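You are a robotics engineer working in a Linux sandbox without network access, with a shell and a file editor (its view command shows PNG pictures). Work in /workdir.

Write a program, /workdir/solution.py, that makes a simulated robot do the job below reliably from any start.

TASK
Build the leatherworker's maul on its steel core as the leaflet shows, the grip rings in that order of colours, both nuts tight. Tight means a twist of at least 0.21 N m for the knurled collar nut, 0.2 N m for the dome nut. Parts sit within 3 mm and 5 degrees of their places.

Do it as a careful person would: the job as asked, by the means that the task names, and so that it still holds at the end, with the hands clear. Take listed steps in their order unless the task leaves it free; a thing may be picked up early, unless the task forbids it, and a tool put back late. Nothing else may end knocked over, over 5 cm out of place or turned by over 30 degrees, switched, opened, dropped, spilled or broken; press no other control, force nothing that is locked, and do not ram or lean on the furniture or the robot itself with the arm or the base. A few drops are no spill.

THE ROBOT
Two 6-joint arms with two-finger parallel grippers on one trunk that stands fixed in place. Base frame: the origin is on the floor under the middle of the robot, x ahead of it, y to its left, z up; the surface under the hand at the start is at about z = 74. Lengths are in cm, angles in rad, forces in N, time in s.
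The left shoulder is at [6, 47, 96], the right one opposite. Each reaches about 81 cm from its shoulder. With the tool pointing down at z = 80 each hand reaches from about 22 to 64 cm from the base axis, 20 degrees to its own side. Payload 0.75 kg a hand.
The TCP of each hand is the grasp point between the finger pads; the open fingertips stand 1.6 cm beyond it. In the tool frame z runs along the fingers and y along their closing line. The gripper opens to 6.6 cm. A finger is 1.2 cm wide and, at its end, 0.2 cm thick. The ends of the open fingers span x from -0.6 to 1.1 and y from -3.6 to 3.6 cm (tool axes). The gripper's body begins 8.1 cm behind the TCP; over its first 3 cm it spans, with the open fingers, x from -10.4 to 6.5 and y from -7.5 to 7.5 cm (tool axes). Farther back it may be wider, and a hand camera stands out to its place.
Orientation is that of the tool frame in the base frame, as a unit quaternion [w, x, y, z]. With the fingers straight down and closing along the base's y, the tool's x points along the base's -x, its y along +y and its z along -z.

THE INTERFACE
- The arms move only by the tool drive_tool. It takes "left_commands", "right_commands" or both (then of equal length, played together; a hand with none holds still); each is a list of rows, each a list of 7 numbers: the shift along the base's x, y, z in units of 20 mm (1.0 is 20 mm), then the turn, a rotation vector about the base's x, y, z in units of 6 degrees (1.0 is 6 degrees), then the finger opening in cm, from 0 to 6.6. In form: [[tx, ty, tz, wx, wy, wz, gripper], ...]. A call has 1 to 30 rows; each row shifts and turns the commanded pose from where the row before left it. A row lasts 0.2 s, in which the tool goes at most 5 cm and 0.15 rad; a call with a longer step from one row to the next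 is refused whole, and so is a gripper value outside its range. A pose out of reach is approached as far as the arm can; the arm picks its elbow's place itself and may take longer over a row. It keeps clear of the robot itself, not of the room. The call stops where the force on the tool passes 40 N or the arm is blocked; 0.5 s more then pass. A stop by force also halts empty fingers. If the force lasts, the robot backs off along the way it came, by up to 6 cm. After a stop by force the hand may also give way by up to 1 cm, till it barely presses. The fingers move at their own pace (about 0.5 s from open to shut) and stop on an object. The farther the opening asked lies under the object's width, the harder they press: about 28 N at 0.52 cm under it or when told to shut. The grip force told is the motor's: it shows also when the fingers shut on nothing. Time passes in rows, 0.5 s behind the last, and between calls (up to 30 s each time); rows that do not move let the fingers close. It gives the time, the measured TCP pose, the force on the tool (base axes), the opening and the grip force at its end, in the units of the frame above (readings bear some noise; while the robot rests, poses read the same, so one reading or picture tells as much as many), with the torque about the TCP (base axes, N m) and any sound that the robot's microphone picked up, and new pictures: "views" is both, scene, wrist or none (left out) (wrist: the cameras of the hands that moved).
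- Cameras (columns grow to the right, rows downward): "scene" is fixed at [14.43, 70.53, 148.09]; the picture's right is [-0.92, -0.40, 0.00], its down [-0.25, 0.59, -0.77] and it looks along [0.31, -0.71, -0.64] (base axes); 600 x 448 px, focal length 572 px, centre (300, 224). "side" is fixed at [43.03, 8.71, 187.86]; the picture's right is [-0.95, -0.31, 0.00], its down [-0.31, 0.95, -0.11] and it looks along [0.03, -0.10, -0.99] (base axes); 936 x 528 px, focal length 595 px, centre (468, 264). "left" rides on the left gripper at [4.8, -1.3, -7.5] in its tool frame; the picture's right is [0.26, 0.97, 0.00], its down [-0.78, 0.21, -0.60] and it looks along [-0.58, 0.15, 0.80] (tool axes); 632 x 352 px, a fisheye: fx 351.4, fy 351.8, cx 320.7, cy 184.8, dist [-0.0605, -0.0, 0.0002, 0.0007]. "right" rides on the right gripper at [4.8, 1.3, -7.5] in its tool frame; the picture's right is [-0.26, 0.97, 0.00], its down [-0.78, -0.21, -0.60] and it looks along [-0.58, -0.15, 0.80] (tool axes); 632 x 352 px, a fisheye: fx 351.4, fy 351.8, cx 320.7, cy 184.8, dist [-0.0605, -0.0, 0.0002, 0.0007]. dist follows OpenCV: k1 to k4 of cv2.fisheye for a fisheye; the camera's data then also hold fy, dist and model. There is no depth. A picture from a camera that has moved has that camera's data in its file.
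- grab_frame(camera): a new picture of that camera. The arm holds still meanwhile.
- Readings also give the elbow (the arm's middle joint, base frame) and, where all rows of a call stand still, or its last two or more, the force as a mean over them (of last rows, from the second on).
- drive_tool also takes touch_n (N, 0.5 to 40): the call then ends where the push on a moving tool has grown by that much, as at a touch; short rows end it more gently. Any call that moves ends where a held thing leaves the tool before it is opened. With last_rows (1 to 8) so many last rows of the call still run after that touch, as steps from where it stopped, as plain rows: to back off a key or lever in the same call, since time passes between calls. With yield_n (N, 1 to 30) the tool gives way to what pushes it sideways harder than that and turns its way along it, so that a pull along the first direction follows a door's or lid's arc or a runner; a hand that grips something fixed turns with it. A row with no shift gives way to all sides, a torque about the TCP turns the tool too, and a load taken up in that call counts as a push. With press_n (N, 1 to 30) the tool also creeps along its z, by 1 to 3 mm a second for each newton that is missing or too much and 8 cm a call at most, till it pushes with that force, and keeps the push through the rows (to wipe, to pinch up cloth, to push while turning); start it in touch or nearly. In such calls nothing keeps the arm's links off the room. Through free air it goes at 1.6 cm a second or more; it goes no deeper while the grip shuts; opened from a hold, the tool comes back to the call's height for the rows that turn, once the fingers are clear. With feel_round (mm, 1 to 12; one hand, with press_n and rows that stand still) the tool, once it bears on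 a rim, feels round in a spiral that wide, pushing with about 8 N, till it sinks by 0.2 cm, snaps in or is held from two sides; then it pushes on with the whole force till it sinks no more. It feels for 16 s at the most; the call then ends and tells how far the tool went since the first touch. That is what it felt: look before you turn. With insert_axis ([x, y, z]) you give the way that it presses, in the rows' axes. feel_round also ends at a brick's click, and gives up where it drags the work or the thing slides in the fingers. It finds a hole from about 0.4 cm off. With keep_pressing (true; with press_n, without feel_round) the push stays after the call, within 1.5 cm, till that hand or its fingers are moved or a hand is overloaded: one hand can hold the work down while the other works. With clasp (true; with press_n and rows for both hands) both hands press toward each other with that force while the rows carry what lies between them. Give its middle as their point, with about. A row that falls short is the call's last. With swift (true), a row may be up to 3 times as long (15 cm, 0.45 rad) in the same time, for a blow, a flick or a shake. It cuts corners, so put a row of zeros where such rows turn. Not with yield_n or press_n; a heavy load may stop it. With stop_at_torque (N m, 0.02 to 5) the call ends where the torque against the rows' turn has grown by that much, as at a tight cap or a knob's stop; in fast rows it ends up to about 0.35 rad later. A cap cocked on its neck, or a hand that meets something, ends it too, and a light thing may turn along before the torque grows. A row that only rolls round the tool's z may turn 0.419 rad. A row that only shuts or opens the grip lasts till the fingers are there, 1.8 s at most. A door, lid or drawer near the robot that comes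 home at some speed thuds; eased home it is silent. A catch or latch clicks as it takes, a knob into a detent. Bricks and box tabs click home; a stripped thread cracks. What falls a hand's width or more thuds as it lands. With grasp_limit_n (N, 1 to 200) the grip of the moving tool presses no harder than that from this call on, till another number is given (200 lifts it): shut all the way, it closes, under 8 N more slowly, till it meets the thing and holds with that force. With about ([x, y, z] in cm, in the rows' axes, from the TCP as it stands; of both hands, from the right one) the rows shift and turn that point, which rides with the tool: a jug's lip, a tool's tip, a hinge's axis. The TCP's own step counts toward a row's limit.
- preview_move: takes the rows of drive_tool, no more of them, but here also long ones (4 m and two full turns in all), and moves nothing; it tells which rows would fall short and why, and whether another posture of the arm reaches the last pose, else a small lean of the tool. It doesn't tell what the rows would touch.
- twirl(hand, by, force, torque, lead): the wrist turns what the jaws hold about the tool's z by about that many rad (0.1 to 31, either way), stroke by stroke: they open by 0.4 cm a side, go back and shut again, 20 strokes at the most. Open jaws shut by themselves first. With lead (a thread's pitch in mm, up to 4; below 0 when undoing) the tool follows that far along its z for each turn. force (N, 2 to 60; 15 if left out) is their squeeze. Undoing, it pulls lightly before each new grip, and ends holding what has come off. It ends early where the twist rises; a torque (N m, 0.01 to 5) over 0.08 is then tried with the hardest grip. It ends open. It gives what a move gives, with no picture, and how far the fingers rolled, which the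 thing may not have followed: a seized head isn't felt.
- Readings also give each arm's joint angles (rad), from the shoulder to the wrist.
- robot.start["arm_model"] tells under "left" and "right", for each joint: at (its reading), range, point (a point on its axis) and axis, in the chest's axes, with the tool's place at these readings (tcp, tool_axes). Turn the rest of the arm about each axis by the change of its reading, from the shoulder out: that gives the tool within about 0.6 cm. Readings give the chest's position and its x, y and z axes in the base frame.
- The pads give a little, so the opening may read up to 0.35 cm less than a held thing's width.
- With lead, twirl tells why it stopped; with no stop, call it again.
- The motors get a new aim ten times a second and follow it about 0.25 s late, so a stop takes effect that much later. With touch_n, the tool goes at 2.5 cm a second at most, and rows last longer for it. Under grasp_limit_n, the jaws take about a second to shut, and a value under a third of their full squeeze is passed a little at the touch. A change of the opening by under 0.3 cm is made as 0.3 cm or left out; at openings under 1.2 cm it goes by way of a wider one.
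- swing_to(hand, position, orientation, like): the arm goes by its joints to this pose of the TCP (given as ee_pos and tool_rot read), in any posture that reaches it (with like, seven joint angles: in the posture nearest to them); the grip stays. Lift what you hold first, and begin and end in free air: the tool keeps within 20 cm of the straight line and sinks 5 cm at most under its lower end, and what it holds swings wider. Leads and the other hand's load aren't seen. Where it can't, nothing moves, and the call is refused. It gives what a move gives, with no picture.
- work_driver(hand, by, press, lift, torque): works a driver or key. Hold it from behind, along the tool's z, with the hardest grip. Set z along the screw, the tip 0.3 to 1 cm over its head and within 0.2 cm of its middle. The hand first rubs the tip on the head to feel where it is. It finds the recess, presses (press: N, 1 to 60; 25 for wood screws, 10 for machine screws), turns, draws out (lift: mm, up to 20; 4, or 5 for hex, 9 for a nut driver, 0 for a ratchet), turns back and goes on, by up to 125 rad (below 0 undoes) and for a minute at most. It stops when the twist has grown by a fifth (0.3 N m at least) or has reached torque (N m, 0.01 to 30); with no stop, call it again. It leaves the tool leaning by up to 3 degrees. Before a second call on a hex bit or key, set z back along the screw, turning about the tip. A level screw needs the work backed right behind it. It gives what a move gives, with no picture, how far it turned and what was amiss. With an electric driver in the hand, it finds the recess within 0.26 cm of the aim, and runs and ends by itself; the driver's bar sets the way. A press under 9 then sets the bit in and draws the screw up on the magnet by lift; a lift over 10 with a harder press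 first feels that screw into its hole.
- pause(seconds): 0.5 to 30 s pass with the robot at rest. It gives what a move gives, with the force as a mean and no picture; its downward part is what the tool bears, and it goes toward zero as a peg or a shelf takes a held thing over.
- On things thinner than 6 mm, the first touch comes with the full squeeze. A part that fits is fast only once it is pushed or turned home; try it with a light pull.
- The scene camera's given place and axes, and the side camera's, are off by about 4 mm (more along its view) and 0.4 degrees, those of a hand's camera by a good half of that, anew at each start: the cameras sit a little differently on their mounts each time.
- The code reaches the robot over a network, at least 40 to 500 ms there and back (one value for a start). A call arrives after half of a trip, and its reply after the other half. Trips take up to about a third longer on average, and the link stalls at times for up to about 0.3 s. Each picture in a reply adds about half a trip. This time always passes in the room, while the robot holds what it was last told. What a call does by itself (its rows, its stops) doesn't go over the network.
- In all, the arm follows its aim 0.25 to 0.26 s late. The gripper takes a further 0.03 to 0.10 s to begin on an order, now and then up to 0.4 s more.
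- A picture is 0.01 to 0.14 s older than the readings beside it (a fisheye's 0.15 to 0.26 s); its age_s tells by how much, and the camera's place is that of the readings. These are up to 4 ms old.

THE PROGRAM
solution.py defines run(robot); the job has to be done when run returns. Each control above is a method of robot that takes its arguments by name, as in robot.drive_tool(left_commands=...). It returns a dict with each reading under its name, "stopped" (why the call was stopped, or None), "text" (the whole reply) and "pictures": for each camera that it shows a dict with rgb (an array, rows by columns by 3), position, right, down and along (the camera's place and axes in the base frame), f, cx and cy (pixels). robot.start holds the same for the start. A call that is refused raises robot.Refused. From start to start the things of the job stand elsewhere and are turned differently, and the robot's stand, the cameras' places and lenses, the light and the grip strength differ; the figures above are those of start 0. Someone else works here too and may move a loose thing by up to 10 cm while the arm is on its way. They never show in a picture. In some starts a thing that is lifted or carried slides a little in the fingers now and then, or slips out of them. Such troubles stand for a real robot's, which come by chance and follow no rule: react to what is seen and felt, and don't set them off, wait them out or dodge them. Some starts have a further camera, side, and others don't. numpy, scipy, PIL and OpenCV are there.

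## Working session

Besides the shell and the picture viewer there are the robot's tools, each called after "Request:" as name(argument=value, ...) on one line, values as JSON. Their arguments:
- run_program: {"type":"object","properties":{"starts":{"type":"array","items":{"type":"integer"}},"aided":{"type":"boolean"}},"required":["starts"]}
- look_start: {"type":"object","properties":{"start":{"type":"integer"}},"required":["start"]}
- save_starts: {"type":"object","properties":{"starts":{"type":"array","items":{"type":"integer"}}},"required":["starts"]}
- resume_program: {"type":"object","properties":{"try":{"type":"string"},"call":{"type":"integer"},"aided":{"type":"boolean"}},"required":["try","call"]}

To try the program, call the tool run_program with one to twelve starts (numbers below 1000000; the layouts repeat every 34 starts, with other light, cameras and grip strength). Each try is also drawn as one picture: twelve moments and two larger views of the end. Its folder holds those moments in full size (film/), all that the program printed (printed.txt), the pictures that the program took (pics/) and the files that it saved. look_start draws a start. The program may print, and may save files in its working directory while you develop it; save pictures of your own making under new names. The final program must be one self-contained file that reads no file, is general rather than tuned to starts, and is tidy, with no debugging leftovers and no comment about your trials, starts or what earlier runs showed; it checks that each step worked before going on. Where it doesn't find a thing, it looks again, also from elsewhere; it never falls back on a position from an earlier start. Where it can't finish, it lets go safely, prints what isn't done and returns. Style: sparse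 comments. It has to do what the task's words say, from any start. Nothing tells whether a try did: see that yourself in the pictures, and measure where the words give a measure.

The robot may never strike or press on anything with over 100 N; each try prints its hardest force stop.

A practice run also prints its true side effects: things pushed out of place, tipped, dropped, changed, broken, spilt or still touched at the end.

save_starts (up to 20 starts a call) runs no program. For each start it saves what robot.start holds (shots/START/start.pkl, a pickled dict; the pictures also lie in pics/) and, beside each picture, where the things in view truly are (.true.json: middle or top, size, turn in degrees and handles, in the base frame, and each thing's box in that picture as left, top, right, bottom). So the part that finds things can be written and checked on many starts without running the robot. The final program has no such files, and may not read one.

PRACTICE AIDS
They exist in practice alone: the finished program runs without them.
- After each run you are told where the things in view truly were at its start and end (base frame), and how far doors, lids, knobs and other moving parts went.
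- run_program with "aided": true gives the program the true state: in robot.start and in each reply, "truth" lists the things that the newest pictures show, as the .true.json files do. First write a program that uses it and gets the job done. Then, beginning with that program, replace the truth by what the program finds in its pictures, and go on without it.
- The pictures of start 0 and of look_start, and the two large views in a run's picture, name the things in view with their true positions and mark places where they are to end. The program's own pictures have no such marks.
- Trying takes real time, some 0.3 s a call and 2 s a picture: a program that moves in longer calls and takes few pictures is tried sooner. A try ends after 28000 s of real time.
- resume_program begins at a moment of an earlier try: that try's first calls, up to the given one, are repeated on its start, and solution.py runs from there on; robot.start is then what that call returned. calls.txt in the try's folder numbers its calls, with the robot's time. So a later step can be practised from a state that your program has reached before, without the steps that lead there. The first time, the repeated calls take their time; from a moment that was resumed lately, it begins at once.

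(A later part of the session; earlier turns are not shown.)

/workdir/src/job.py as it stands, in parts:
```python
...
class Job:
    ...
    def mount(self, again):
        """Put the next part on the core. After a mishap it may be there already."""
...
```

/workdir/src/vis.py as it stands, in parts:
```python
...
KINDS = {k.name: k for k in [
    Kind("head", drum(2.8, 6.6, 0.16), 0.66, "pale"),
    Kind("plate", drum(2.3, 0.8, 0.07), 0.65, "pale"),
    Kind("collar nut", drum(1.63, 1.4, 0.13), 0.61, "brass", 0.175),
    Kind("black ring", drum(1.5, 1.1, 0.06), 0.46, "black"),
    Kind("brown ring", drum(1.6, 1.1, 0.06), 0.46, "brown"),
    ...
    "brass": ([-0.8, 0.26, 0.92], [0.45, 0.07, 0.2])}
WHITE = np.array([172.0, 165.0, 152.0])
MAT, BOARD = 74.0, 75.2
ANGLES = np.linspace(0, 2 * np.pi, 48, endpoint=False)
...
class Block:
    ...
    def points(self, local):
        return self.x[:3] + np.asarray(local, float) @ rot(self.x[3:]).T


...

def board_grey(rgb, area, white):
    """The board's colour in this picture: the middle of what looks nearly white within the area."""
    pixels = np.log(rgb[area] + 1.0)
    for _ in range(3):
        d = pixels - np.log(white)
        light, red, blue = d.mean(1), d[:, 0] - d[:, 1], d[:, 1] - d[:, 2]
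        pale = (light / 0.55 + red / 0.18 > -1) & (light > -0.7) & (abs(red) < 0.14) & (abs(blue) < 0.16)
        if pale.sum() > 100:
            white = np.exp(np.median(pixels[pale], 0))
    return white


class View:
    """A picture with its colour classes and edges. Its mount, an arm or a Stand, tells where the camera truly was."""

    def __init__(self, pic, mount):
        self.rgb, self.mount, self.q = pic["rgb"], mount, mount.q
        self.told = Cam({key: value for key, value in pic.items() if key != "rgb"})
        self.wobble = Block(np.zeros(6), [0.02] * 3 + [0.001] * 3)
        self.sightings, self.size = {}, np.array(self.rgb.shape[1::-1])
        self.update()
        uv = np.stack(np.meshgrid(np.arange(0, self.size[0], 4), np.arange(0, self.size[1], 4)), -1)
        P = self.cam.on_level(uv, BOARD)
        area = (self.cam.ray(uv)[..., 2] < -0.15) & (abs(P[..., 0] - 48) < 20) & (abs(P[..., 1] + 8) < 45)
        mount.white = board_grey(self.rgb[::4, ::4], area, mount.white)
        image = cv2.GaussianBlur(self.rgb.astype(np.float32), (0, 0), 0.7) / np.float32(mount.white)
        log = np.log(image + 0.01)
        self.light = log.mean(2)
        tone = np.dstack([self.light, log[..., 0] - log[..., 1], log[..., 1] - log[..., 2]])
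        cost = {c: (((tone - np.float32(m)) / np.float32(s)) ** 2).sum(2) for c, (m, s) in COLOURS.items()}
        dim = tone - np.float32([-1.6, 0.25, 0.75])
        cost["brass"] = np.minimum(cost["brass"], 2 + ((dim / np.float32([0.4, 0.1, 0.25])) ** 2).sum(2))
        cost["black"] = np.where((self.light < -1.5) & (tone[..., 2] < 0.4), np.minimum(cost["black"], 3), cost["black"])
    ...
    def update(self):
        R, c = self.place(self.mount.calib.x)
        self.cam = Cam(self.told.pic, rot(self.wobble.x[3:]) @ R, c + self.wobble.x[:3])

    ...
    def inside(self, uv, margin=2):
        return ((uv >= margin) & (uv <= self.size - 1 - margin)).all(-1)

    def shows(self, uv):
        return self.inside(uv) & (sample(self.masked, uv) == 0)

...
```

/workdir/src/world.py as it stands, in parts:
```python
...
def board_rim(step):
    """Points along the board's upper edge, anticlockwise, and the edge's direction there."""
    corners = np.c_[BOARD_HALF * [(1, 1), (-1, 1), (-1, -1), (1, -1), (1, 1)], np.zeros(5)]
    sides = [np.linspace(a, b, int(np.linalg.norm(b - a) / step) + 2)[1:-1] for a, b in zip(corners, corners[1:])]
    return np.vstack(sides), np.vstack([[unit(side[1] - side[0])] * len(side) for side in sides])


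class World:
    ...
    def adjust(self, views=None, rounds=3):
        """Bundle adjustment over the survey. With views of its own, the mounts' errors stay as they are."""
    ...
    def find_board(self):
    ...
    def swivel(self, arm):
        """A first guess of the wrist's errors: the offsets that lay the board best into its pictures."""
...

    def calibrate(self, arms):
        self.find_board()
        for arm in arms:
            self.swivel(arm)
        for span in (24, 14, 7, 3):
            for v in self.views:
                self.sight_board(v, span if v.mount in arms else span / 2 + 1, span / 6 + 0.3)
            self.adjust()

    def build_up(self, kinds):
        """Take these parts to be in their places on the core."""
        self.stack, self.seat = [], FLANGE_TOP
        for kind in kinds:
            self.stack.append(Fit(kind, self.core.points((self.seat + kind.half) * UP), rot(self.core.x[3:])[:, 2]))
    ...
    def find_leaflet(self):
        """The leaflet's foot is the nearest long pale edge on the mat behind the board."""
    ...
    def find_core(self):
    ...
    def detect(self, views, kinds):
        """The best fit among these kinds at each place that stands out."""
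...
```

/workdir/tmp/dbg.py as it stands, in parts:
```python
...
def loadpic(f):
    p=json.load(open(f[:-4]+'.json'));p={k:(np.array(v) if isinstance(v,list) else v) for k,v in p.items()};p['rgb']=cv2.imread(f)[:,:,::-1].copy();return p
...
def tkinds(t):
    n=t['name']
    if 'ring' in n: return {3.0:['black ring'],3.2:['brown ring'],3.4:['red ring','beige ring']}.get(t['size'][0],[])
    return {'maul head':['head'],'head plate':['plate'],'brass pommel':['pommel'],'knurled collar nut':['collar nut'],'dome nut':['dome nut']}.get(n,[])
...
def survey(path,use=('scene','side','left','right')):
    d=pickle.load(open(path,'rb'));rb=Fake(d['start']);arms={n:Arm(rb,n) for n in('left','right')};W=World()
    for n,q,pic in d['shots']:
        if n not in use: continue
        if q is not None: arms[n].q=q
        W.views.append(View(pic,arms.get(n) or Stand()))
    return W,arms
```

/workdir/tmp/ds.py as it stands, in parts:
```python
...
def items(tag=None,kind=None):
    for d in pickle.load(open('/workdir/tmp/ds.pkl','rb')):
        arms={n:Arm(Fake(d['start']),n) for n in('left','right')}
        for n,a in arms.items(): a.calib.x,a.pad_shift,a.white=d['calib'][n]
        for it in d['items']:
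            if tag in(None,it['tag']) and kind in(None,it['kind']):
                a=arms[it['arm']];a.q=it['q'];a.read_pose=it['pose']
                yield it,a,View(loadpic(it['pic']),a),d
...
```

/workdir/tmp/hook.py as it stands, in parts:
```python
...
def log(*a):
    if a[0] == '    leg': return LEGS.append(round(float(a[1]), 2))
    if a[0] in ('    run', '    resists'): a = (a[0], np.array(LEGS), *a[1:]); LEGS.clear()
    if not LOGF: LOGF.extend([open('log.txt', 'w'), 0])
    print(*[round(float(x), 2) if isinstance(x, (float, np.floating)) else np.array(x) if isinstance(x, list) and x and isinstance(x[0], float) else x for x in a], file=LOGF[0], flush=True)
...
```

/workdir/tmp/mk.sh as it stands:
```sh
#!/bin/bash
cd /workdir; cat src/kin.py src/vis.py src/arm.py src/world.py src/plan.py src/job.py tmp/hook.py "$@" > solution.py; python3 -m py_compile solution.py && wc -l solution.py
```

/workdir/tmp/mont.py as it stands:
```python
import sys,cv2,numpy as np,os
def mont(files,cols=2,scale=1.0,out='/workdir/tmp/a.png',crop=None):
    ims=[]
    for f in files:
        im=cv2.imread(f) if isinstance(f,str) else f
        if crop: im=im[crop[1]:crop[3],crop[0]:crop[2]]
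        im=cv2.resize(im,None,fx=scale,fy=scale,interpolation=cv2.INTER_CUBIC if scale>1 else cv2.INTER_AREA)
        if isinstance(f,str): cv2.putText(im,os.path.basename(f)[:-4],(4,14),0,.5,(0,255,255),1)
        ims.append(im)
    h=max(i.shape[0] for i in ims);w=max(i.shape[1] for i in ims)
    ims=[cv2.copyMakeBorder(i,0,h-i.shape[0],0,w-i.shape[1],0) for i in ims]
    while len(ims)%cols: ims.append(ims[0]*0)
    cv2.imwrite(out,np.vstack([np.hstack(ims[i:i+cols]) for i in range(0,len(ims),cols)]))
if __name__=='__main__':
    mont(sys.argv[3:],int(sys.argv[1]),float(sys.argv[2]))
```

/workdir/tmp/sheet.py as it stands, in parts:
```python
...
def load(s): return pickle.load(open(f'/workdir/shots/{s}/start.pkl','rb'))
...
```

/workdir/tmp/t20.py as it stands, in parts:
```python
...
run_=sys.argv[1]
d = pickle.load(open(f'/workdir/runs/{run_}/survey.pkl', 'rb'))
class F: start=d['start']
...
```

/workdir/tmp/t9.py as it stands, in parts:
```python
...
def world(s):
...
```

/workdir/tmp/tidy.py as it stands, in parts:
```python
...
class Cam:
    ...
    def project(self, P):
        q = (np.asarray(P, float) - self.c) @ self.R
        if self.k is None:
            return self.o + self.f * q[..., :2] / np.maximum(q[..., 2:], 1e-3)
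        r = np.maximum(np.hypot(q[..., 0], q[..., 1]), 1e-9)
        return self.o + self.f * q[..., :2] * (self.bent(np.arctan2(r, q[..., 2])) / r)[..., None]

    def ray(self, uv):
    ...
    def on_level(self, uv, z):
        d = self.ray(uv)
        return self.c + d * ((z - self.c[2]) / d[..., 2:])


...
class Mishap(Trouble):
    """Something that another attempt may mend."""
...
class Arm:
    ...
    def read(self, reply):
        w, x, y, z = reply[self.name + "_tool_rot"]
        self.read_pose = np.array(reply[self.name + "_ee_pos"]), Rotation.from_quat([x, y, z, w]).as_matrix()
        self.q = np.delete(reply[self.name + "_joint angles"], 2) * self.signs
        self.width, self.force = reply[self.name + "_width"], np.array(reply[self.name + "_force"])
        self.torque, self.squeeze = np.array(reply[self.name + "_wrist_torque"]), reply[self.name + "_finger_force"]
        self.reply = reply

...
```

Request:
save_starts(starts=[5040,5041,5042,5043,5044,5045,5046,5047,5048,5049,5050,5051,5052,5053,5054,5055,5056,5057,5058,5059])

```text
shots/5040: start.pkl, pics/000_scene.true.json, pics/000_right.true.json, pics/000_left.true.json, pics/000_side.true.json
shots/5041: start.pkl, pics/000_scene.true.json, pics/000_right.true.json, pics/000_left.true.json, pics/000_side.true.json
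shots/5042: start.pkl, pics/000_scene.true.json, pics/000_right.true.json, pics/000_left.true.json, pics/000_side.true.json
shots/5043: start.pkl, pics/000_scene.true.json, pics/000_right.true.json, pics/000_left.true.json, pics/000_side.true.json
shots/5044: start.pkl, pics/000_scene.true.json, pics/000_right.true.json, pics/000_left.true.json, pics/000_side.true.json
shots/5045: start.pkl, pics/000_scene.true.json, pics/000_right.true.json, pics/000_left.true.json, pics/000_side.true.json
shots/5046: start.pkl, pics/000_scene.true.json, pics/000_right.true.json, pics/000_left.true.json, pics/000_side.true.json
shots/5047: start.pkl, pics/000_scene.true.json, pics/000_right.true.json, pics/000_left.true.json, pics/000_side.true.json
shots/5048: start.pkl, pics/000_scene.true.json, pics/000_right.true.json, pics/000_left.true.json, pics/000_side.true.json
shots/5049: start.pkl, pics/000_scene.true.json, pics/000_right.true.json, pics/000_left.true.json, pics/000_side.true.json
shots/5050: start.pkl, pics/000_scene.true.json, pics/000_right.true.json, pics/000_left.true.json, pics/000_side.true.json
shots/5051: start.pkl, pics/000_scene.true.json, pics/000_right.true.json, pics/000_left.true.json, pics/000_side.true.json
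shots/5052: start.pkl, pics/000_scene.true.json, pics/000_right.true.json, pics/000_left.true.json, pics/000_side.true.json
shots/5053: start.pkl, pics/000_scene.true.json, pics/000_right.true.json, pics/000_left.true.json, pics/000_side.true.json
shots/5054: start.pkl, pics/000_scene.true.json, pics/000_right.true.json, pics/000_left.true.json, pics/000_side.true.json
shots/5055: start.pkl, pics/000_scene.true.json, pics/000_right.true.json, pics/000_left.true.json, pics/000_side.true.json
shots/5056: start.pkl, pics/000_scene.true.json, pics/000_right.true.json, pics/000_left.true.json, pics/000_side.true.json
shots/5057: start.pkl, pics/000_scene.true.json, pics/000_right.true.json, pics/000_left.true.json, pics/000_side.true.json
shots/5058: start.pkl, pics/000_scene.true.json, pics/000_right.true.json, pics/000_left.true.json, pics/000_side.true.json
shots/5059: start.pkl, pics/000_scene.true.json, pics/000_right.true.json, pics/000_left.true.json, pics/000_side.true.json
```

Request:
save_starts(starts=[5060,5061,5062,5063,5064,5065,5066,5067,5068,5069,5070,5071,5072,5073,5074,5075,5076,5077,5078,5079])

```text
shots/5060: start.pkl, pics/000_scene.true.json, pics/000_right.true.json, pics/000_left.true.json, pics/000_side.true.json
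shots/5061: start.pkl, pics/000_scene.true.json, pics/000_right.true.json, pics/000_left.true.json, pics/000_side.true.json
shots/5062: start.pkl, pics/000_scene.true.json, pics/000_right.true.json, pics/000_left.true.json, pics/000_side.true.json
shots/5063: start.pkl, pics/000_scene.true.json, pics/000_right.true.json, pics/000_left.true.json, pics/000_side.true.json
shots/5064: start.pkl, pics/000_scene.true.json, pics/000_right.true.json, pics/000_left.true.json, pics/000_side.true.json
shots/5065: start.pkl, pics/000_scene.true.json, pics/000_right.true.json, pics/000_left.true.json, pics/000_side.true.json
shots/5066: start.pkl, pics/000_scene.true.json, pics/000_right.true.json, pics/000_left.true.json, pics/000_side.true.json
shots/5067: start.pkl, pics/000_scene.true.json, pics/000_right.true.json, pics/000_left.true.json, pics/000_side.true.json
shots/5068: start.pkl, pics/000_scene.true.json, pics/000_right.true.json, pics/000_left.true.json, pics/000_side.true.json
shots/5069: start.pkl, pics/000_scene.true.json, pics/000_right.true.json, pics/000_left.true.json, pics/000_side.true.json
shots/5070: start.pkl, pics/000_scene.true.json, pics/000_right.true.json, pics/000_left.true.json, pics/000_side.true.json
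shots/5071: start.pkl, pics/000_scene.true.json, pics/000_right.true.json, pics/000_left.true.json, pics/000_side.true.json
shots/5072: start.pkl, pics/000_scene.true.json, pics/000_right.true.json, pics/000_left.true.json, pics/000_side.true.json
shots/5073: start.pkl, pics/000_scene.true.json, pics/000_right.true.json, pics/000_left.true.json, pics/000_side.true.json
shots/5074: start.pkl, pics/000_scene.true.json, pics/000_right.true.json, pics/000_left.true.json, pics/000_side.true.json
shots/5075: start.pkl, pics/000_scene.true.json, pics/000_right.true.json, pics/000_left.true.json, pics/000_side.true.json
shots/5076: start.pkl, pics/000_scene.true.json, pics/000_right.true.json, pics/000_left.true.json, pics/000_side.true.json
shots/5077: start.pkl, pics/000_scene.true.json, pics/000_right.true.json, pics/000_left.true.json, pics/000_side.true.json
shots/5078: start.pkl, pics/000_scene.true.json, pics/000_right.true.json, pics/000_left.true.json, pics/000_side.true.json
shots/5079: start.pkl, pics/000_scene.true.json, pics/000_right.true.json, pics/000_left.true.json, pics/000_side.true.json
```

Request:
save_starts(starts=[5080,5081,5082,5083,5084,5085,5086,5087,5088,5089,5090,5091,5092,5093,5094,5095,5096,5097,5098,5099])

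```text
shots/5080: start.pkl, pics/000_scene.true.json, pics/000_right.true.json, pics/000_left.true.json, pics/000_side.true.json
shots/5081: start.pkl, pics/000_scene.true.json, pics/000_right.true.json, pics/000_left.true.json, pics/000_side.true.json
shots/5082: start.pkl, pics/000_scene.true.json, pics/000_right.true.json, pics/000_left.true.json, pics/000_side.true.json
shots/5083: start.pkl, pics/000_scene.true.json, pics/000_right.true.json, pics/000_left.true.json, pics/000_side.true.json
shots/5084: start.pkl, pics/000_scene.true.json, pics/000_right.true.json, pics/000_left.true.json, pics/000_side.true.json
shots/5085: start.pkl, pics/000_scene.true.json, pics/000_right.true.json, pics/000_left.true.json, pics/000_side.true.json
shots/5086: start.pkl, pics/000_scene.true.json, pics/000_right.true.json, pics/000_left.true.json, pics/000_side.true.json
shots/5087: start.pkl, pics/000_scene.true.json, pics/000_right.true.json, pics/000_left.true.json, pics/000_side.true.json
shots/5088: start.pkl, pics/000_scene.true.json, pics/000_right.true.json, pics/000_left.true.json, pics/000_side.true.json
shots/5089: start.pkl, pics/000_scene.true.json, pics/000_right.true.json, pics/000_left.true.json, pics/000_side.true.json
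shots/5090: start.pkl, pics/000_scene.true.json, pics/000_right.true.json, pics/000_left.true.json, pics/000_side.true.json
shots/5091: start.pkl, pics/000_scene.true.json, pics/000_right.true.json, pics/000_left.true.json, pics/000_side.true.json
shots/5092: start.pkl, pics/000_scene.true.json, pics/000_right.true.json, pics/000_left.true.json, pics/000_side.true.json
shots/5093: start.pkl, pics/000_scene.true.json, pics/000_right.true.json, pics/000_left.true.json, pics/000_side.true.json
shots/5094: start.pkl, pics/000_scene.true.json, pics/000_right.true.json, pics/000_left.true.json, pics/000_side.true.json
shots/5095: start.pkl, pics/000_scene.true.json, pics/000_right.true.json, pics/000_left.true.json, pics/000_side.true.json
shots/5096: start.pkl, pics/000_scene.true.json, pics/000_right.true.json, pics/000_left.true.json, pics/000_side.true.json
shots/5097: start.pkl, pics/000_scene.true.json, pics/000_right.true.json, pics/000_left.true.json, pics/000_side.true.json
shots/5098: start.pkl, pics/000_scene.true.json, pics/000_right.true.json, pics/000_left.true.json, pics/000_side.true.json
shots/5099: start.pkl, pics/000_scene.true.json, pics/000_right.true.json, pics/000_left.true.json, pics/000_side.true.json
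```

```bash
cd /workdir; cat > tmp/t22.py <<'E'
exec(open('/workdir/tmp/dbg.py').read())
rows=[]
for d in glob.glob('/workdir/shots/*'):
    s=int(d.split('/')[-1])
    for n in ('left','right','scene','side'):
        f=f'{d}/pics/000_{n}.png'
        if not os.path.exists(f): continue
        pic=loadpic(f);cam=Cam({k:v for k,v in pic.items() if k!='rgb'});rgb=pic['rgb'];h,w=rgb.shape[:2]
        uv=np.stack(np.meshgrid(np.arange(0,w,4),np.arange(0,h,4)),-1)
        P=cam.on_level(uv,BOARD);ok=(cam.ray(uv)[...,2]<-0.15)&(abs(P[..., 0] - 48) < 20) & (abs(P[..., 1] + 8) < 45)
        px=cv2.blur(rgb,(5,5))[::4,::4][ok]+1.0
        g=np.log(px)@[-.5,1,-.5];m=px[(g>0.1)&(g<0.28)&(px.mean(1)>45)]
        if len(m)<50: print('few',s,n,len(m));continue
        m=np.median(m,0);b=px[(abs(g)<0.09)&(px.mean(1)>1.25*m.mean())&(abs(np.log(px)@[1,0,-1]-np.log(m)@[1,0,-1])<0.2)]
        b=np.median(b,0) if len(b)>100 else np.full(3,np.nan)
        noise=np.median(abs(cv2.Laplacian(rgb[...,1].astype(np.float32),-1)))
        rows.append((s,n,m,b,np.log(m)@[-.5,1,-.5],np.log(m)@[1,0,-1],np.log(b)@[-.5,1,-.5],noise,*np.log(b/m)))
pickle.dump(rows,open('tmp/cams.pkl','wb'))
print(len(rows));print(np.nanpercentile([[r[2].mean(),r[3].mean(),*r[4:]] for r in rows],[0,1,5,50,95,99,100],axis=0))
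hand=[r for r in rows if r[1] in('left','right')]
for name,key in (('bright',lambda r:r[2].mean()),('warm',lambda r:r[5]),('green',lambda r:r[4]),('noise',lambda r:r[7])):
    hand.sort(key=key);print(name)
    for r in hand[:4]+hand[-6:]: print('  ',r[0],r[0]%34,r[1],r[2].round(),r[3].round(),np.array(r[4:8]))
E
python3 tmp/t22.py
```

```text
576
[[ 58.67 105.     0.13  -0.15  -0.02   1.     0.51   0.34   0.47]
 [ 73.5  132.49   0.15  -0.08  -0.01   2.     0.53   0.37   0.51]
 [ 78.   142.55   0.15  -0.02   0.     2.     0.57   0.4    0.54]
 [ 95.   169.5    0.18   0.09   0.02   3.     0.64   0.47   0.61]
 [123.67 210.12   0.2    0.19   0.04   6.     0.72   0.55   0.69]
 [139.42 236.67   0.21   0.23   0.05   6.     0.75   0.59   0.73]
 [223.67 249.67   0.22   0.4    0.07   6.     0.77   0.6    0.74]]
bright
   8 8 left [59. 65. 52.] [113. 104.  98.] [ 0.16  0.13 -0.01  5.  ]
   5022 24 right [74. 83. 65.] [152. 144. 130.] [0.18 0.13 0.02 5.  ]
   4 4 right [71. 87. 72.] [139. 141. 133.] [ 0.2  -0.01  0.04  5.  ]
   5093 27 left [72. 86. 75.] [156. 156. 155.] [ 0.16 -0.04  0.    4.  ]
   4242 26 right [136. 155. 127.] [241. 233. 218.] [0.17 0.07 0.02 4.  ]
   15 15 left [135. 157. 127.] [253. 250. 232.] [0.18 0.06 0.03 4.  ]
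   5019 21 right [138. 156. 129.] [238. 227. 214.] [0.16 0.07 0.01 3.  ]
   100 32 right [144. 161. 130.] [255. 245. 226.] [0.16 0.1  0.02 3.  ]
   5053 21 right [150. 161. 125.] [255. 240. 215.] [0.16 0.18 0.02 3.  ]
   5032 0 right [146. 164. 129.] [248. 242. 220.] [0.18 0.12 0.04 3.  ]
warm
   12 12 left [ 94. 118. 109.] [179. 187. 196.] [ 0.15 -0.15 -0.    3.  ]
   5065 33 right [78. 99. 86.] [144. 153. 151.] [ 0.19 -0.1   0.04  3.  ]
   18 18 right [ 97. 121. 102.] [173. 182. 175.] [ 0.2  -0.05  0.04  2.  ]
   5036 4 left [ 87. 107.  91.] [173. 179. 173.] [ 0.18 -0.04  0.03  2.  ]
   5 5 left [ 94. 104.  76.] [184. 172. 146.] [0.21 0.21 0.05 3.  ]
   5009 11 left [112. 118.  90.] [209. 188. 164.] [0.16 0.22 0.02 5.  ]
   345 5 left [103. 109.  82.] [206. 186. 160.] [0.17 0.23 0.02 3.  ]
   5086 20 left [112. 123.  89.] [208. 192. 163.] [0.21 0.23 0.04 3.  ]
   5003 5 left [118. 123.  92.] [206. 182. 158.] [0.17 0.25 0.01 2.  ]
   5013 15 right [124. 118.  83.] [227. 184. 149.] [0.15 0.4  0.   5.  ]
green
   12 12 right [122. 130. 106.] [222. 199. 185.] [ 0.13  0.14 -0.02  6.  ]
   33 33 left [85. 91. 74.] [168. 153. 142.] [ 0.14  0.14 -0.01  5.  ]
   5080 14 left [105. 111.  88.] [204. 181. 165.] [ 0.15  0.18 -0.01  3.  ]
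   900002 22 left [116. 132. 112.] [219. 212. 204.] [0.15 0.04 0.   5.  ]
   5 5 left [ 94. 104.  76.] [184. 172. 146.] [0.21 0.21 0.05 3.  ]
   5051 19 left [85. 99. 76.] [167. 163. 144.] [0.21 0.11 0.05 5.  ]
   5086 20 left [112. 123.  89.] [208. 192. 163.] [0.21 0.23 0.04 3.  ]
   5089 23 left [76. 90. 70.] [148. 146. 131.] [0.21 0.08 0.05 2.  ]
   5061 29 right [ 88. 104.  80.] [168. 165. 149.] [0.21 0.1  0.04 3.  ]
   30 30 left [ 80. 100.  81.] [163. 168. 158.] [ 0.22 -0.01  0.05  4.  ]
noise
   5066 0 right [114. 125. 102.] [210. 197. 185.] [ 0.15  0.11 -0.    2.  ]
   5091 25 right [108. 125. 107.] [211. 206. 201.] [0.15 0.01 0.   2.  ]
   5015 17 right [114. 125. 101.] [201. 187. 174.] [ 0.15  0.12 -0.    2.  ]
   777777 27 left [111. 126. 105.] [215. 206. 197.] [0.15 0.06 0.   2.  ]
   5030 32 right [112. 125.  97.] [210. 197. 177.] [0.18 0.14 0.02 6.  ]
   5075 9 right [103. 118.  93.] [180. 174. 158.] [0.19 0.1  0.03 6.  ]
   5016 18 right [103. 118.  92.] [173. 170. 154.] [0.19 0.11 0.04 6.  ]
   5092 26 right [107. 127. 101.] [194. 193. 176.] [0.2  0.06 0.04 6.  ]
   22 22 left [ 92. 106.  81.] [185. 179. 159.] [0.21 0.13 0.04 6.  ]
   5047 15 left [ 99. 114.  87.] [191. 185. 163.] [0.21 0.13 0.05 6.  ]
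```

```bash
cd /workdir; cp -r src src_bak_2200; python3 - <<'E'
s=open('src/vis.py').read()
old=s[s.index('def board_grey'):s.index('class View')]
new='''def board_grey(rgb, area, white):
    """The board's colour in this picture: reckoned from the green mat, then the middle of what looks nearly so."""
    pixels = np.log(rgb[area] + 1.0)
    green = pixels @ [-0.5, 1, -0.5]
    mat = (abs(green - 0.19) < 0.08) & (pixels[:, 0] - pixels[:, 1] < 0.12) & (pixels[:, 1] > np.log(50))
    if mat.sum() > 300:
        white = np.exp(np.median(pixels[mat], 0) - MAT_SHADE)
    for _ in range(3):
        d = pixels - np.log(white)
        light, red, blue = d.mean(1), d[:, 0] - d[:, 1], d[:, 1] - d[:, 2]
        pale = (light / 0.55 + red / 0.18 > -1) & (light > -0.7) & (abs(red) < 0.14) & (abs(blue) < 0.16) & (green < 0.1)
        if pale.sum() > 100:
            white = np.exp(np.median(pixels[pale], 0))
    return white


'''
s=s.replace(old,new)
s=s.replace("WHITE = np.array([172.0, 165.0, 152.0])\n","WHITE, MAT_SHADE = np.array([172.0, 165.0, 152.0]), np.array([-0.62, -0.46, -0.6])\n")
s=s.replace("board_grey(self.rgb[::4, ::4], area, mount.white)","board_grey(cv2.blur(self.rgb, (3, 3))[::4, ::4], area, mount.white)")
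open('src/vis.py','w').write(s)
E
cat > tmp/t23.py <<'E'
# compare old and new white over every picture of some runs
exec(open('/workdir/tmp/dbg.py').read())
src=open('/workdir/src_bak_2200/vis.py').read()
exec(src[src.index('def board_grey'):src.index('class View')].replace('def board_grey','def old_grey'))
for run_ in sys.argv[1:]:
    wo,wn,rows={}, {}, []
    for f in sorted(glob.glob(f'/workdir/runs/{run_}/pics/*.png'),key=lambda f:int(os.path.basename(f).split('_')[0])):
        if os.path.basename(f).startswith('000'): continue
        n=f[:-4].split('_')[-1];pic=loadpic(f);cam=Cam({k:v for k,v in pic.items() if k!='rgb'});rgb=pic['rgb'];h,w=rgb.shape[:2]
        uv=np.stack(np.meshgrid(np.arange(0,w,4),np.arange(0,h,4)),-1)
        P=cam.on_level(uv,BOARD);area=(cam.ray(uv)[...,2]<-0.15)&(abs(P[..., 0] - 48) < 20) & (abs(P[..., 1] + 8) < 45)
        wo[n]=old_grey(rgb[::4,::4],area,wo.get(n,WHITE));wn[n]=board_grey(cv2.blur(rgb,(3,3))[::4,::4],area,wn.get(n,WHITE))
        d=np.log(wn[n]/wo[n]);rows.append((abs(d.mean()),abs(d[0]-d[1]),abs(d[1]-d[2]),os.path.basename(f),wo[n].round(),wn[n].round()))
    A=np.array([r[:3] for r in rows]);print(run_,len(rows),np.percentile(A,[50,95,100],axis=0).round(3).tolist())
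    for r in sorted(rows,key=lambda r:-r[0]-3*r[1]-2*r[2])[:2]: print('    ',*r[3:])
E
python3 tmp/t23.py 027_start207 027_start205 027_start210 027_start218 027_start214 023_start77 023_start75
```

```text
027_start207 275 [[0.002, 0.004, 0.004], [0.508, 0.128, 0.221], [0.665, 0.18, 0.234]]
     771_left.png [138. 154. 122.] [255. 255. 254.]
     998_left.png [129. 145. 114.] [255. 255. 241.]
027_start205 177 [[0.0, 0.0, 0.0], [0.005, 0.005, 0.006], [0.009, 0.01, 0.007]]
     369_right.png [209. 199. 173.] [210. 198. 173.]
     798_left.png [163. 145. 122.] [163. 144. 122.]
027_start210 181 [[0.002, 0.0, 0.0], [0.003, 0.005, 0.005], [0.027, 0.006, 0.006]]
     111_right.png [198. 199. 199.] [193. 193. 194.]
     1018_right.png [220. 222. 221.] [218. 219. 219.]
027_start218 163 [[0.002, 0.0, 0.0], [0.006, 0.007, 0.007], [0.008, 0.009, 0.008]]
     743_left.png [125. 124. 114.] [125. 123. 114.]
     017_left.png [148. 146. 135.] [147. 146. 134.]
027_start214 158 [[0.0, 0.0, 0.0], [0.006, 0.006, 0.007], [0.015, 0.007, 0.009]]
     596_right.png [146. 143. 127.] [146. 142. 127.]
     673_left.png [146. 147. 133.] [146. 146. 133.]
023_start77 252 [[0.001, 0.0, 0.0], [0.005, 0.005, 0.006], [0.006, 0.008, 0.008]]
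     1136_right.png [256. 254. 230.] [255. 255. 229.]
     108_right.png [254. 249. 224.] [255. 248. 224.]
023_start75 196 [[0.002, 0.0, 0.0], [0.005, 0.005, 0.005], [0.03, 0.005, 0.006]]
     088_right.png [214. 204. 188.] [208. 198. 182.]
     092_right.png [214. 204. 188.] [208. 198. 182.]
```

```bash
cd /workdir; cat > tmp/t24.py <<'E'
exec(open('/workdir/tmp/dbg.py').read())
import re
def log(*a): pass
STOCK=os.environ.get('STOCK');GAIN=float(os.environ.get('GAIN',1))
if os.environ.get('OLD'):
    src=open('/workdir/src_bak_2200/vis.py').read()
    exec(src[src.index('def board_grey'):src.index('class View')])
for run_ in sys.argv[1:]:
    d = pickle.load(open(f'/workdir/runs/{run_}/survey.pkl', 'rb'))
    class F: start=d['start']
    job=Job(F);arms={a.name:a for a in job.arms};W=job.world
    for n,q,pic in d['shots'][:len(job.stands)+16]:
        if q is not None: arms[n].q=q
        pic['rgb']=np.clip(pic['rgb']*GAIN,0,255).astype(np.uint8)
        W.views.append(View(pic,arms.get(n) or job.stands[n]))
    try:
        W.calibrate(job.arms);W.find_core();W.find_leaflet()
    except Mishap as e: print(run_,'MISHAP',e);continue
    res=[]
    for m in [*job.stands.values(),*job.arms]:
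        hit=shown=0
        for v in W.views:
            if v.mount is m:
                P=W.board.points(board_rim(1.5)[0]);uv=v.cam.project(P)
                shown+=(v.shows(uv)&v.inside(uv,6)&(v.cam.c[2]-BOARD>0.25*np.linalg.norm(P-v.cam.c,axis=1))).sum();hit+=len(v.sightings[W.board][0])
        res.append(f'{hit}/{shown}={hit/max(shown,1):.2f}')
    print(run_,res,W.core.x[:2],W.leaflet,flush=True)
    if STOCK:
        s=int(run_.split('start')[1]);T=[t for t in json.load(open(f'/workdir/shots/{s%34}/pics/000_side.true.json'))['things'] if tkinds(t)]
        fits=W.detect(W.views,list(KINDS.values()));out=[]
        for t in T:
            f=min(fits,key=lambda f:np.linalg.norm(f.centre-t['centre']));e=np.linalg.norm(f.centre-t['centre'])
            out.append(f"{f.kind.name.split()[0]}:{f.score:.2f}"+('' if e<0.8 and f.kind.name in tkinds(t) else f'(!{tkinds(t)} {e:.1f})'))
        print('    ',' '.join(out),'| false',[(f.kind.name,round(f.score,2)) for f in fits if f.score>0.22 and min(np.linalg.norm(f.centre-t['centre']) for t in T)>1.5],flush=True)
E
(STOCK=1 python3 tmp/t24.py 027_start207; OLD=1 python3 tmp/t24.py 027_start207) > tmp/o1.txt 2>&1 &
python3 tmp/t24.py $(ls -d runs/027_* runs/023_* | sed 's,runs/,,') > tmp/o2.txt 2>&1; wait; cat tmp/o1.txt tmp/o2.txt
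```

```text
027_start207 ['92/136=0.68', '117/136=0.86', '238/417=0.57', '449/605=0.74'] [ 50.86 -13.62] 69.58811082550902
     head:0.47 plate:0.57 black:0.64 brown:0.57 beige:0.63 red:0.63 beige:0.60 red:0.77 beige:0.57 brown:0.63 black:0.42 pommel:0.63 collar:0.58 dome:0.66 | false [('head', np.float64(0.22))]
027_start207 ['95/136=0.70', '117/136=0.86', '50/755=0.07', '442/605=0.73'] [ 50.99 -13.53] 69.44188767942694
023_start68 ['68/119=0.57', '99/120=0.82', '332/513=0.65', '433/551=0.79'] [51.03 -3.27] 71.72352462098856
023_start72 ['107/136=0.79', '108/136=0.79', '346/478=0.72', '428/567=0.75'] [51.26 -3.62] 72.97181251997549
023_start75 ['101/134=0.75', '107/136=0.79', '288/429=0.67', '462/607=0.76'] [ 51.19 -13.28] 70.14674269092319
023_start77 ['105/136=0.77', '93/136=0.68', '300/427=0.70', '441/596=0.74'] [ 55.96 -13.22] 75.90885548758816
023_start80 ['113/135=0.84', '106/136=0.78', '283/412=0.69', '432/594=0.73'] [ 50.89 -13.43] 70.1044511066451
023_start84 ['91/131=0.69', '93/133=0.70', '333/499=0.67', '425/600=0.71'] [50.85 -3.46] 71.79803804536411
023_start89 ['91/120=0.76', '105/136=0.77', '308/411=0.75', '410/594=0.69'] [ 51.37 -13.32] 72.78506569974641
023_start90 ['74/124=0.60', '100/136=0.74', '388/535=0.73', '457/580=0.79'] [50.76 -3.43] 72.50979376818017
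023_start91 ['119/136=0.88', '94/134=0.70', '388/530=0.73', '395/549=0.72'] [50.7 -3.4] 72.41075431634613
023_start94 ['106/136=0.78', '80/136=0.59', '363/500=0.73', '455/569=0.80'] [56.   -8.06] 77.72764029413449
023_start95 ['73/106=0.69', '114/136=0.84', '378/543=0.70', '460/578=0.80'] [51.21 -3.5 ] 72.6749240866884
023_start97 ['108/136=0.79', '97/136=0.71', '364/522=0.70', '428/573=0.75'] [51.32 -3.27] 72.02184406836969
027_start205 ['97/127=0.76', '92/136=0.68', '266/480=0.55', '429/607=0.71'] [51.06 -8.11] 69.51311866101469
027_start206 ['106/136=0.78', '93/136=0.68', '319/492=0.65', '441/580=0.76'] [50.77 -3.45] 71.97754007521475
027_start207 ['92/136=0.68', '117/136=0.86', '238/417=0.57', '449/605=0.74'] [ 50.86 -13.62] 69.58811082550902
027_start209 ['39/135=0.29', '109/136=0.80', '365/542=0.67', '391/554=0.71'] [51.18 -3.44] 72.66847392320284
027_start210 ['98/136=0.72', '106/136=0.78', '365/561=0.65', '415/588=0.71'] [51.27 -3.32] 73.23869915802189
027_start212 ['108/136=0.79', '93/136=0.68', '308/443=0.70', '458/612=0.75'] [ 50.79 -13.08] 71.75534978095544
027_start214 ['121/136=0.89', '104/136=0.76', '286/412=0.69', '504/611=0.82'] [ 50.92 -13.35] 71.86446603305012
027_start215 ['88/126=0.70', '93/136=0.68', '294/402=0.73', '468/616=0.76'] [ 51.2  -13.51] 71.91161895211951
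027_start217 ['106/132=0.80', '115/136=0.85', '347/515=0.67', '446/574=0.78'] [51.45 -2.93] 71.89324614344366
027_start218 ['119/136=0.88', '111/136=0.82', '265/367=0.72', '453/583=0.78'] [ 50.69 -13.58] 69.4270264627574
027_start219 ['106/128=0.83', '107/136=0.79', '361/498=0.72', '433/575=0.75'] [51.2  -3.54] 73.66621927898447
027_start221 ['116/136=0.85', '110/136=0.81', '395/563=0.70', '415/549=0.76'] [50.91 -3.69] 71.86938506938031
```

```bash
cd /workdir; python3 - <<'E'
s=open('src/world.py').read()
s=s.replace('''    def calibrate(self, arms):
        self.find_board()
        for arm in arms:
            self.swivel(arm)
''','''    def calibrate(self, arms):
        for v in self.views:
            v.sightings, v.mount.calib.x = {}, v.mount.calib.guess.copy()
            v.update()
        self.find_board()
        for arm in arms:
            self.swivel(arm)
''')
s=s.replace('''span / 6 + 0.3)
            self.adjust()

''','''span / 6 + 0.3)
            self.adjust()
        for arm in arms:
            if np.mean([len(v.sightings[self.board][0]) for v in self.views if v.mount is arm]) < 14:
                raise Mishap(f"the board's edge isn't made out in the {arm.name} hand's pictures")

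''')
open('src/world.py','w').write(s)
E
python3 tmp/nuts.py 'runs/027_*' | cut -c1-220
```

```text
start205 C 75.0 slip 0.28 n 9 / 9 rise 0.23(min 0.21) wmin 3.07 tilt 0  | R7:0.14 [] [ 0.02 -0.1   0.11] [] [ 0.01 -0.04  0.03] [] [-0.01 -0.05 -0.05] [] [0.04 0.01 0.01] [] [0.02 0.06 0.04] [] [ 0.03 -0.01 -0.01] [] [-0
start205 D 80.0 slip 0.23 n 10 / 11 rise 0.14(min 0.07) wmin 2.48 tilt 0  | R7:0.1 [] [ 0.   -0.02  0.01] [] [-0.02 -0.02 -0.08] [] [0.07 0.04 0.1 ] [] [0.07 0.04 0.04] [] [0.11 0.06 0.02] [] [0.11 0.05 0.07] [] [ 0.1   
start206 C 75.0 slip 0.28 n 17 / 17 rise 0.18(min 0.13) wmin 3.07 tilt 0  | R1:0.17 [] [-0.04  0.3   0.01] [] [ 0.    0.22 -0.01] [] [ 0.09 -0.05 -0.12] [] [ 0.08 -0.07 -0.17] [] [ 0.09 -0.15 -0.1 ] [] [ 0.02 -0.06 -0.18
start206 D 80.0 slip 0.23 n 10 / 10 rise 0.14(min 0.11) wmin 2.5 tilt 0  | R5:0.13 [] [ 0.02 -0.13 -0.16] [] [ 0.03 -0.08 -0.02] [] [ 0.06 -0.06  0.09] [] [ 0.07 -0.06  0.  ] [] [ 0.05 -0.11  0.01] [] [ 0.1  -0.13 -0.13]
start207 C 75.0 slip 0.29 n 9 / 9 rise 0.25(min 0.21) wmin 3.1 tilt 0  | R8:0.16 [] [0.02 0.05 0.08] [] [-0.03 -0.01 -0.04] [] [0.   0.04 0.04] [] [-0.01  0.07  0.06] [] [0.01 0.   0.09] [] [-0.01  0.05  0.01] [] [-0.02 
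start209 C 75.0 slip 0.22 n 20 / 20 rise 0.17(min 0.09) wmin 3.08 tilt 0  | R1:0.2 [] [-0.17  0.17 -0.07] [] [-0.17  0.17  0.02] [] [-0.14  0.17 -0.04] [] [-0.15  0.17 -0.02] [] [-0.14  0.18 -0.  ] [] [-0.14  0.17  0.  ]
start209 D 80.0 slip 0.18 n 13 / 14 rise 0.11(min 0.05) wmin 2.5 tilt 0  | R5:0.09 [] [-0.09  0.02  0.07] [] [-0.08  0.01 -0.18] [] [-0.1   0.02  0.1 ] [] [-0.09  0.05  0.04] [] [-0.12 -0.01  0.05] [] [-0.19  0.11 -0.01]
start210 C 40.0 slip 0.21 n 22 / 23 rise 0.17(min 0.05) wmin 3.07 tilt 0  | R2:0.09 [] [-0.08  0.07  0.11] [] [-0.09  0.1   0.03] [] [-0.09  0.08 -0.08] [] [-0.11  0.06 -0.02] [] [-0.08  0.13 -0.09] [] [-0.09  0.06 -0.04
start210 D 80.0 slip 0.17 n 16 / 17 rise 0.10(min 0.01) wmin 2.48 tilt 0  | R4:0.09 [] [-0.17 -0.04  0.08] [] [-0.04 -0.06 -0.03] [] [-0.06 -0.04  0.04] [] [-0.05 -0.05 -0.03] [] [-0.04 -0.02 -0.08] [] [-0.06 -0.01 -0.02
start212 C 75.0 slip 0.27 n 11 / 11 rise 0.23(min 0.18) wmin 3.06 tilt 0  | R4:0.33 [] [-0.09  0.3   0.06] [] [-0.04  0.02 -0.  ] [] [-0.03  0.04 -0.01] [] [-0.07  0.25  0.03] [] [-0.1   0.21 -0.02] [] [-0.08  0.18 -0.07
start212 D 80.0 slip 0.22 n 10 / 10 rise 0.15(min 0.08) wmin 2.49 tilt 0  | R1:0.09 [] [0.02 0.02 0.06] [] [ 0.02 -0.02  0.03] [] [-0.   -0.02  0.07] [] [-0.01  0.04  0.08] [] [-0.01 -0.01  0.07] [] [0.02 0.   0.03] [] [
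start214 C 80.0 slip 0.25 n 14 / 14 rise 0.21(min 0.18) wmin 3.1 tilt 0  | R4:0.12 [] [-0.04 -0.09  0.02] [] [-0.05 -0.1   0.01] [] [-0.06 -0.01  0.09] [] [-0.04 -0.11  0.07] [] [-0.05 -0.08  0.07] [] [-0.04 -0.14  0.02]
start214 D 80.0 slip 0.2 n 13 / 15 rise 0.11(min 0.02) wmin 2.49 tilt 0  | R7:0.12 [] [-0.05  0.06  0.04] [] [-0.09  0.05 -0.  ] R1:0.12 [] [-0.13  0.05 -0.03] [] [-0.1   0.04 -0.01] [] [-0.14 -0.02  0.05] [] [-0.12  0. 
start215 C 75.0 slip 0.28 n 9 / 9 rise 0.28(min 0.26) wmin 3.08 tilt 0  | R3:0.23 [] [-0.05 -0.03 -0.04] [] [ 0.02 -0.04  0.02] [] [-0.01 -0.01 -0.03] [] [ 0.01 -0.03 -0.07] [] [ 0.01 -0.08  0.05] [] [-0.01 -0.1  -0.04] 
start215 D 80.0 slip 0.23 n 10 / 10 rise 0.15(min 0.10) wmin 2.48 tilt 0  | R7:0.1 [] [ 0.   -0.07  0.  ] [] [-0.03 -0.06 -0.02] [] [-0.01 -0.07 -0.04] [] [-0.02 -0.16  0.06] [] [ 0.   -0.24 -0.07] [] [ 0.08 -0.08 -0.03]
start217 C 40.0 slip 0.21 n 22 / 22 rise 0.17(min 0.12) wmin 3.09 tilt 0  | R5:0.1 [] [-0.12  0.14 -0.07] [] [-0.12  0.12  0.01] [] [-0.13  0.13  0.04] [] [-0.11  0.11  0.03] [] [-0.13  0.12  0.05] [] [-0.11  0.11  0.03]
start217 D 80.0 slip 0.17 n 15 / 16 rise 0.10(min 0.04) wmin 2.45 tilt 0  | R4:0.07 [] [-0.05 -0.04  0.  ] [] [-0.06  0.03  0.07] [] [-0.07 -0.06  0.03] [] [-0.06 -0.05  0.01] [] [-0.05 -0.07  0.05] [] [-0.06  0.04  0.09
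start218 C 80.0 slip 0.27 n 14 / 14 rise 0.19(min 0.11) wmin 3.04 tilt 0  | R4:0.11 [] [-0.03  0.13  0.02] [] [-0.15  0.47  0.11] [] [-0.16  0.39  0.08] [] [-0.02  0.08  0.03] [] [-0.05  0.04  0.05] [] [-0.1   0.02 -0.05
start218 D 80.0 slip 0.22 n 14 / 15 rise 0.11(min 0.06) wmin 2.45 tilt 0  | R8:0.09 [] [-0.01  0.03  0.08] [] [-0.03 -0.07 -0.15] [] [-0.02 -0.04  0.05] [] [-0.03 -0.05 -0.01] [] [-0.03 -0.07  0.08] [] [-0.01 -0.05  0.05
start219 C 75.0 slip 0.28 n 9 / 9 rise 0.24(min 0.22) wmin 3.08 tilt 0  | R1:0.21 [] [ 0.03 -0.01  0.14] [] [0.06 0.05 0.11] [] [0.06 0.04 0.12] [] [0.05 0.06 0.01] [] [ 0.04  0.02 -0.  ] [] [0.02 0.02 0.07] [] [0.04 0.0
start219 D 80.0 slip 0.23 n 10 / 10 rise 0.15(min 0.10) wmin 2.48 tilt 0  | R4:0.22 [] [0.02 0.06 0.04] [] [-0.01  0.01 -0.  ] [] [0.03 0.04 0.02] [] [ 0.01  0.03 -0.05] [] [0.02 0.05 0.07] [] [-0.05 -0.01 -0.1 ] [] [-0.
start221 C 40.0 slip 0.27 n 11 / 11 rise 0.26(min 0.15) wmin 2.87 tilt 0  | R6:0.22 [] [-0.04  0.08  0.09] [] [-0.06  0.07 -0.03] [] [-0.05  0.05  0.02] [] [-0.08 -0.    0.03] [] [-0.09  0.01  0.01] [] [-0.21  0.17  0.15
start221 D 80.0 slip 0.22 n 10 / 10 rise 0.15(min 0.10) wmin 2.47 tilt 0  | R5:0.17 [] [0.01 0.04 0.07] [] [ 0.06  0.05 -0.09] [] [ 0.03  0.13 -0.09] [] [0.01 0.04 0.07] [] [-0.03  0.03 -0.07] [] [0.01 0.06 0.06] [] [-0.
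```

```bash
cd /workdir; for s in 206 209 212 215 219; do echo "== $s"; grep -v "^      T\|^   \[\|stock\|File\|\^\^\|raise\|self\.\|Traceback\|^$" runs/027_start$s/log.txt | grep -B7 -A4 "Mishap:" | cut -c1-200; done
```

```text
== 206
 held [-0.01  0.03 -0.04] [ 0.23 -0.65 -0.06] 0.6 3.26 45 -0.5
 put [35.    2.47 74.55] [-0.16  0.23 -0.  ] [-1.2 -0.2  2. ]
fetch red ring [34.84  2.7  74.55] [0. 0. 1.] right True 0.6 1334.1
locate red ring right [1.39 0.44 0.  ] 0.0
  free [0. 0. 1.] 0.0
identify red ring right [34.84  2.7  74.55] [0. 0. 1.] 0.0 []
locate red ring right [1.39 0.44 0.  ] 0.0
<run_path>.Mishap: the red ring isn't where it was
 foot beige ring 14.2 [-0.12 -0.01  0.03] 0.27
fetch red ring [26.14  5.77 74.55] [ 0. -0.  1.] right True 0.95 1463.2
locate red ring right [-0.08  0.22 -0.  ] 0.39
  free [ 0.01 -0.03  1.  ] 0.44
== 209
 end [-0.03 -0.03  0.19] [1.2 1.  2.1]
 foot black ring 18.6 [-0.07  0.    0.01] 0.44
fetch pommel [49.97  3.   75.65] [ 0. -0.  1.] left False 4.06 1494.2
locate pommel left [ 0.18 -0.03 -0.  ] 0.62
 at [0.07 0.01 0.09] [1.2 0.  1.2] 40.0 [ 0.26  0.   -1.64] [-0.72  0.85  1.39 -0.74  0.32  0.98]
 width 3.47 [0.08 0.01 0.07] 25.9
  cut stopped in row 5 (left hand): the held thing left the tool; the commanded pose is now the measured one [-0.72  0.78  1.4  -0.6   0.38  0.84] [-0.72  0.72  1.39 -0.62  0.38  0.86]
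<run_path>.Mishap: the pommel has slipped out
  again [ 0.24 -0.64  2.16  0.02  1.61  0.25] [ 0.28 -0.64  2.2   0.02  1.6   0.29]
 foot black ring 18.6 [-0.04 -0.02 -0.02] 0.36
fetch pommel [49.99  3.1  75.65] [ 0. -0.  1.] left False 4.06 1585.3
locate pommel left [ 0.07 -0.08 -0.  ] 0.64
== 212
tipview [ 50.77 -13.06  96.8 ] [-0.41  0.54 -0.22  0.03  0.04  0.02]
tipview [ 50.77 -13.06  96.8 ] [-0.05  0.34 -0.12  0.04  0.    0.01]
core [ 50.77 -13.09  75.2 ] [-0.06 -0.    0.  ] 71.76 [array([ 0.11, -0.1 , -0.16]), array([-0.41, -0.31,  0.61])]
fetch head [55.08 -3.97 78.5 ] [0. 0. 1.] right True 2.46 74.7
locate head right [-0.03 -0.01 -0.  ] 0.6
 at [ 0.11 -0.03 -0.  ] [-1.8 -2.3  0.7] 60.0 [ 0.89  0.   -1.97] [ 0.96  0.98  1.2  -1.45  0.76  1.89]
 width 0.0 [ 0.11 -0.03 -0.02] 25.1
<run_path>.Mishap: the head isn't between the fingers
fetch head [61.53  0.29 78.5 ] [0. 0. 1.] right True 2.9 164.7
locate head right [ 0.09  0.01 -0.  ] 0.66
  swing [ 0.81  0.96  1.13  1.   -0.15 -0.96] [ 0.81  0.96  1.13  0.98 -0.15 -0.94] None
 at [-0.07  0.02  0.06] [-3.8 -1.3  2. ] 65.0 [ 1.03  0.   -1.88] [ 0.79  1.07  1.09  0.97 -0.26 -0.96]
== 215
 end [0.   0.02 0.22] [ 1.8 -0.9  1.5]
 foot plate 7.6 [-0.02 -0.01  0.06] 0.46
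fetch collar nut [ 43.32 -17.68  75.9 ] [ 0. -0.  1.] right True 1.92 187.5
locate collar nut right [-1.32 -0.84  0.  ] 0.0
  free [ 0. -0.  1.] 0.0
identify collar nut right [ 43.32 -17.68  75.9 ] [ 0. -0.  1.] 0.0 []
locate collar nut right [-1.32 -0.84  0.  ] 0.0
<run_path>.Mishap: the collar nut isn't where it was
 foot plate 7.6 [ 0.05 -0.02  0.04] 0.41
fetch collar nut [41.95 -9.75 75.9 ] [ 0. -0.  1.] right True 2.09 257.1
locate collar nut right [ 0.11 -0.04  0.  ] 0.68
 at [-0.04  0.09 -0.04] [0.7 0.6 1.1] 40.0 [ 0.26  0.   -1.39] [ 1.06  0.86  1.37 -0.81  1.09  2.05]
== 219
 end [-0.06  0.01  0.24] [2.4 1.5 2. ]
 foot red ring 13.1 [0.03 0.01 0.03] 0.51
fetch beige ring [58.82 26.16 75.75] [ 0. -0.  1.] left False 3.63 927.3
locate beige ring left [-0.66 -0.37  0.  ] 0.04
  free [0. 0. 1.] 0.0
identify beige ring left [58.42 25.86 75.75] [ 0. -0.  1.] 0.02 [([0.0, -0.0, 1.0], 0.02)]
locate beige ring left [-1.45 -0.88  0.  ] 0.05
<run_path>.Mishap: the beige ring isn't where it was
 foot red ring 13.1 [0.08 0.09 0.04] 0.42
fetch beige ring [59.19 18.01 75.75] [ 0. -0.  1.] left False 3.62 1009.5
locate beige ring left [-0.11  0.04  0.  ] 0.63
 at [ 0.01  0.05 -0.04] [ 5.1 -2.8 -1.1] 15.0 [-0.26  0.   -1.47] [-0.49  0.95  1.04 -0.01  0.9  -0.21]
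```

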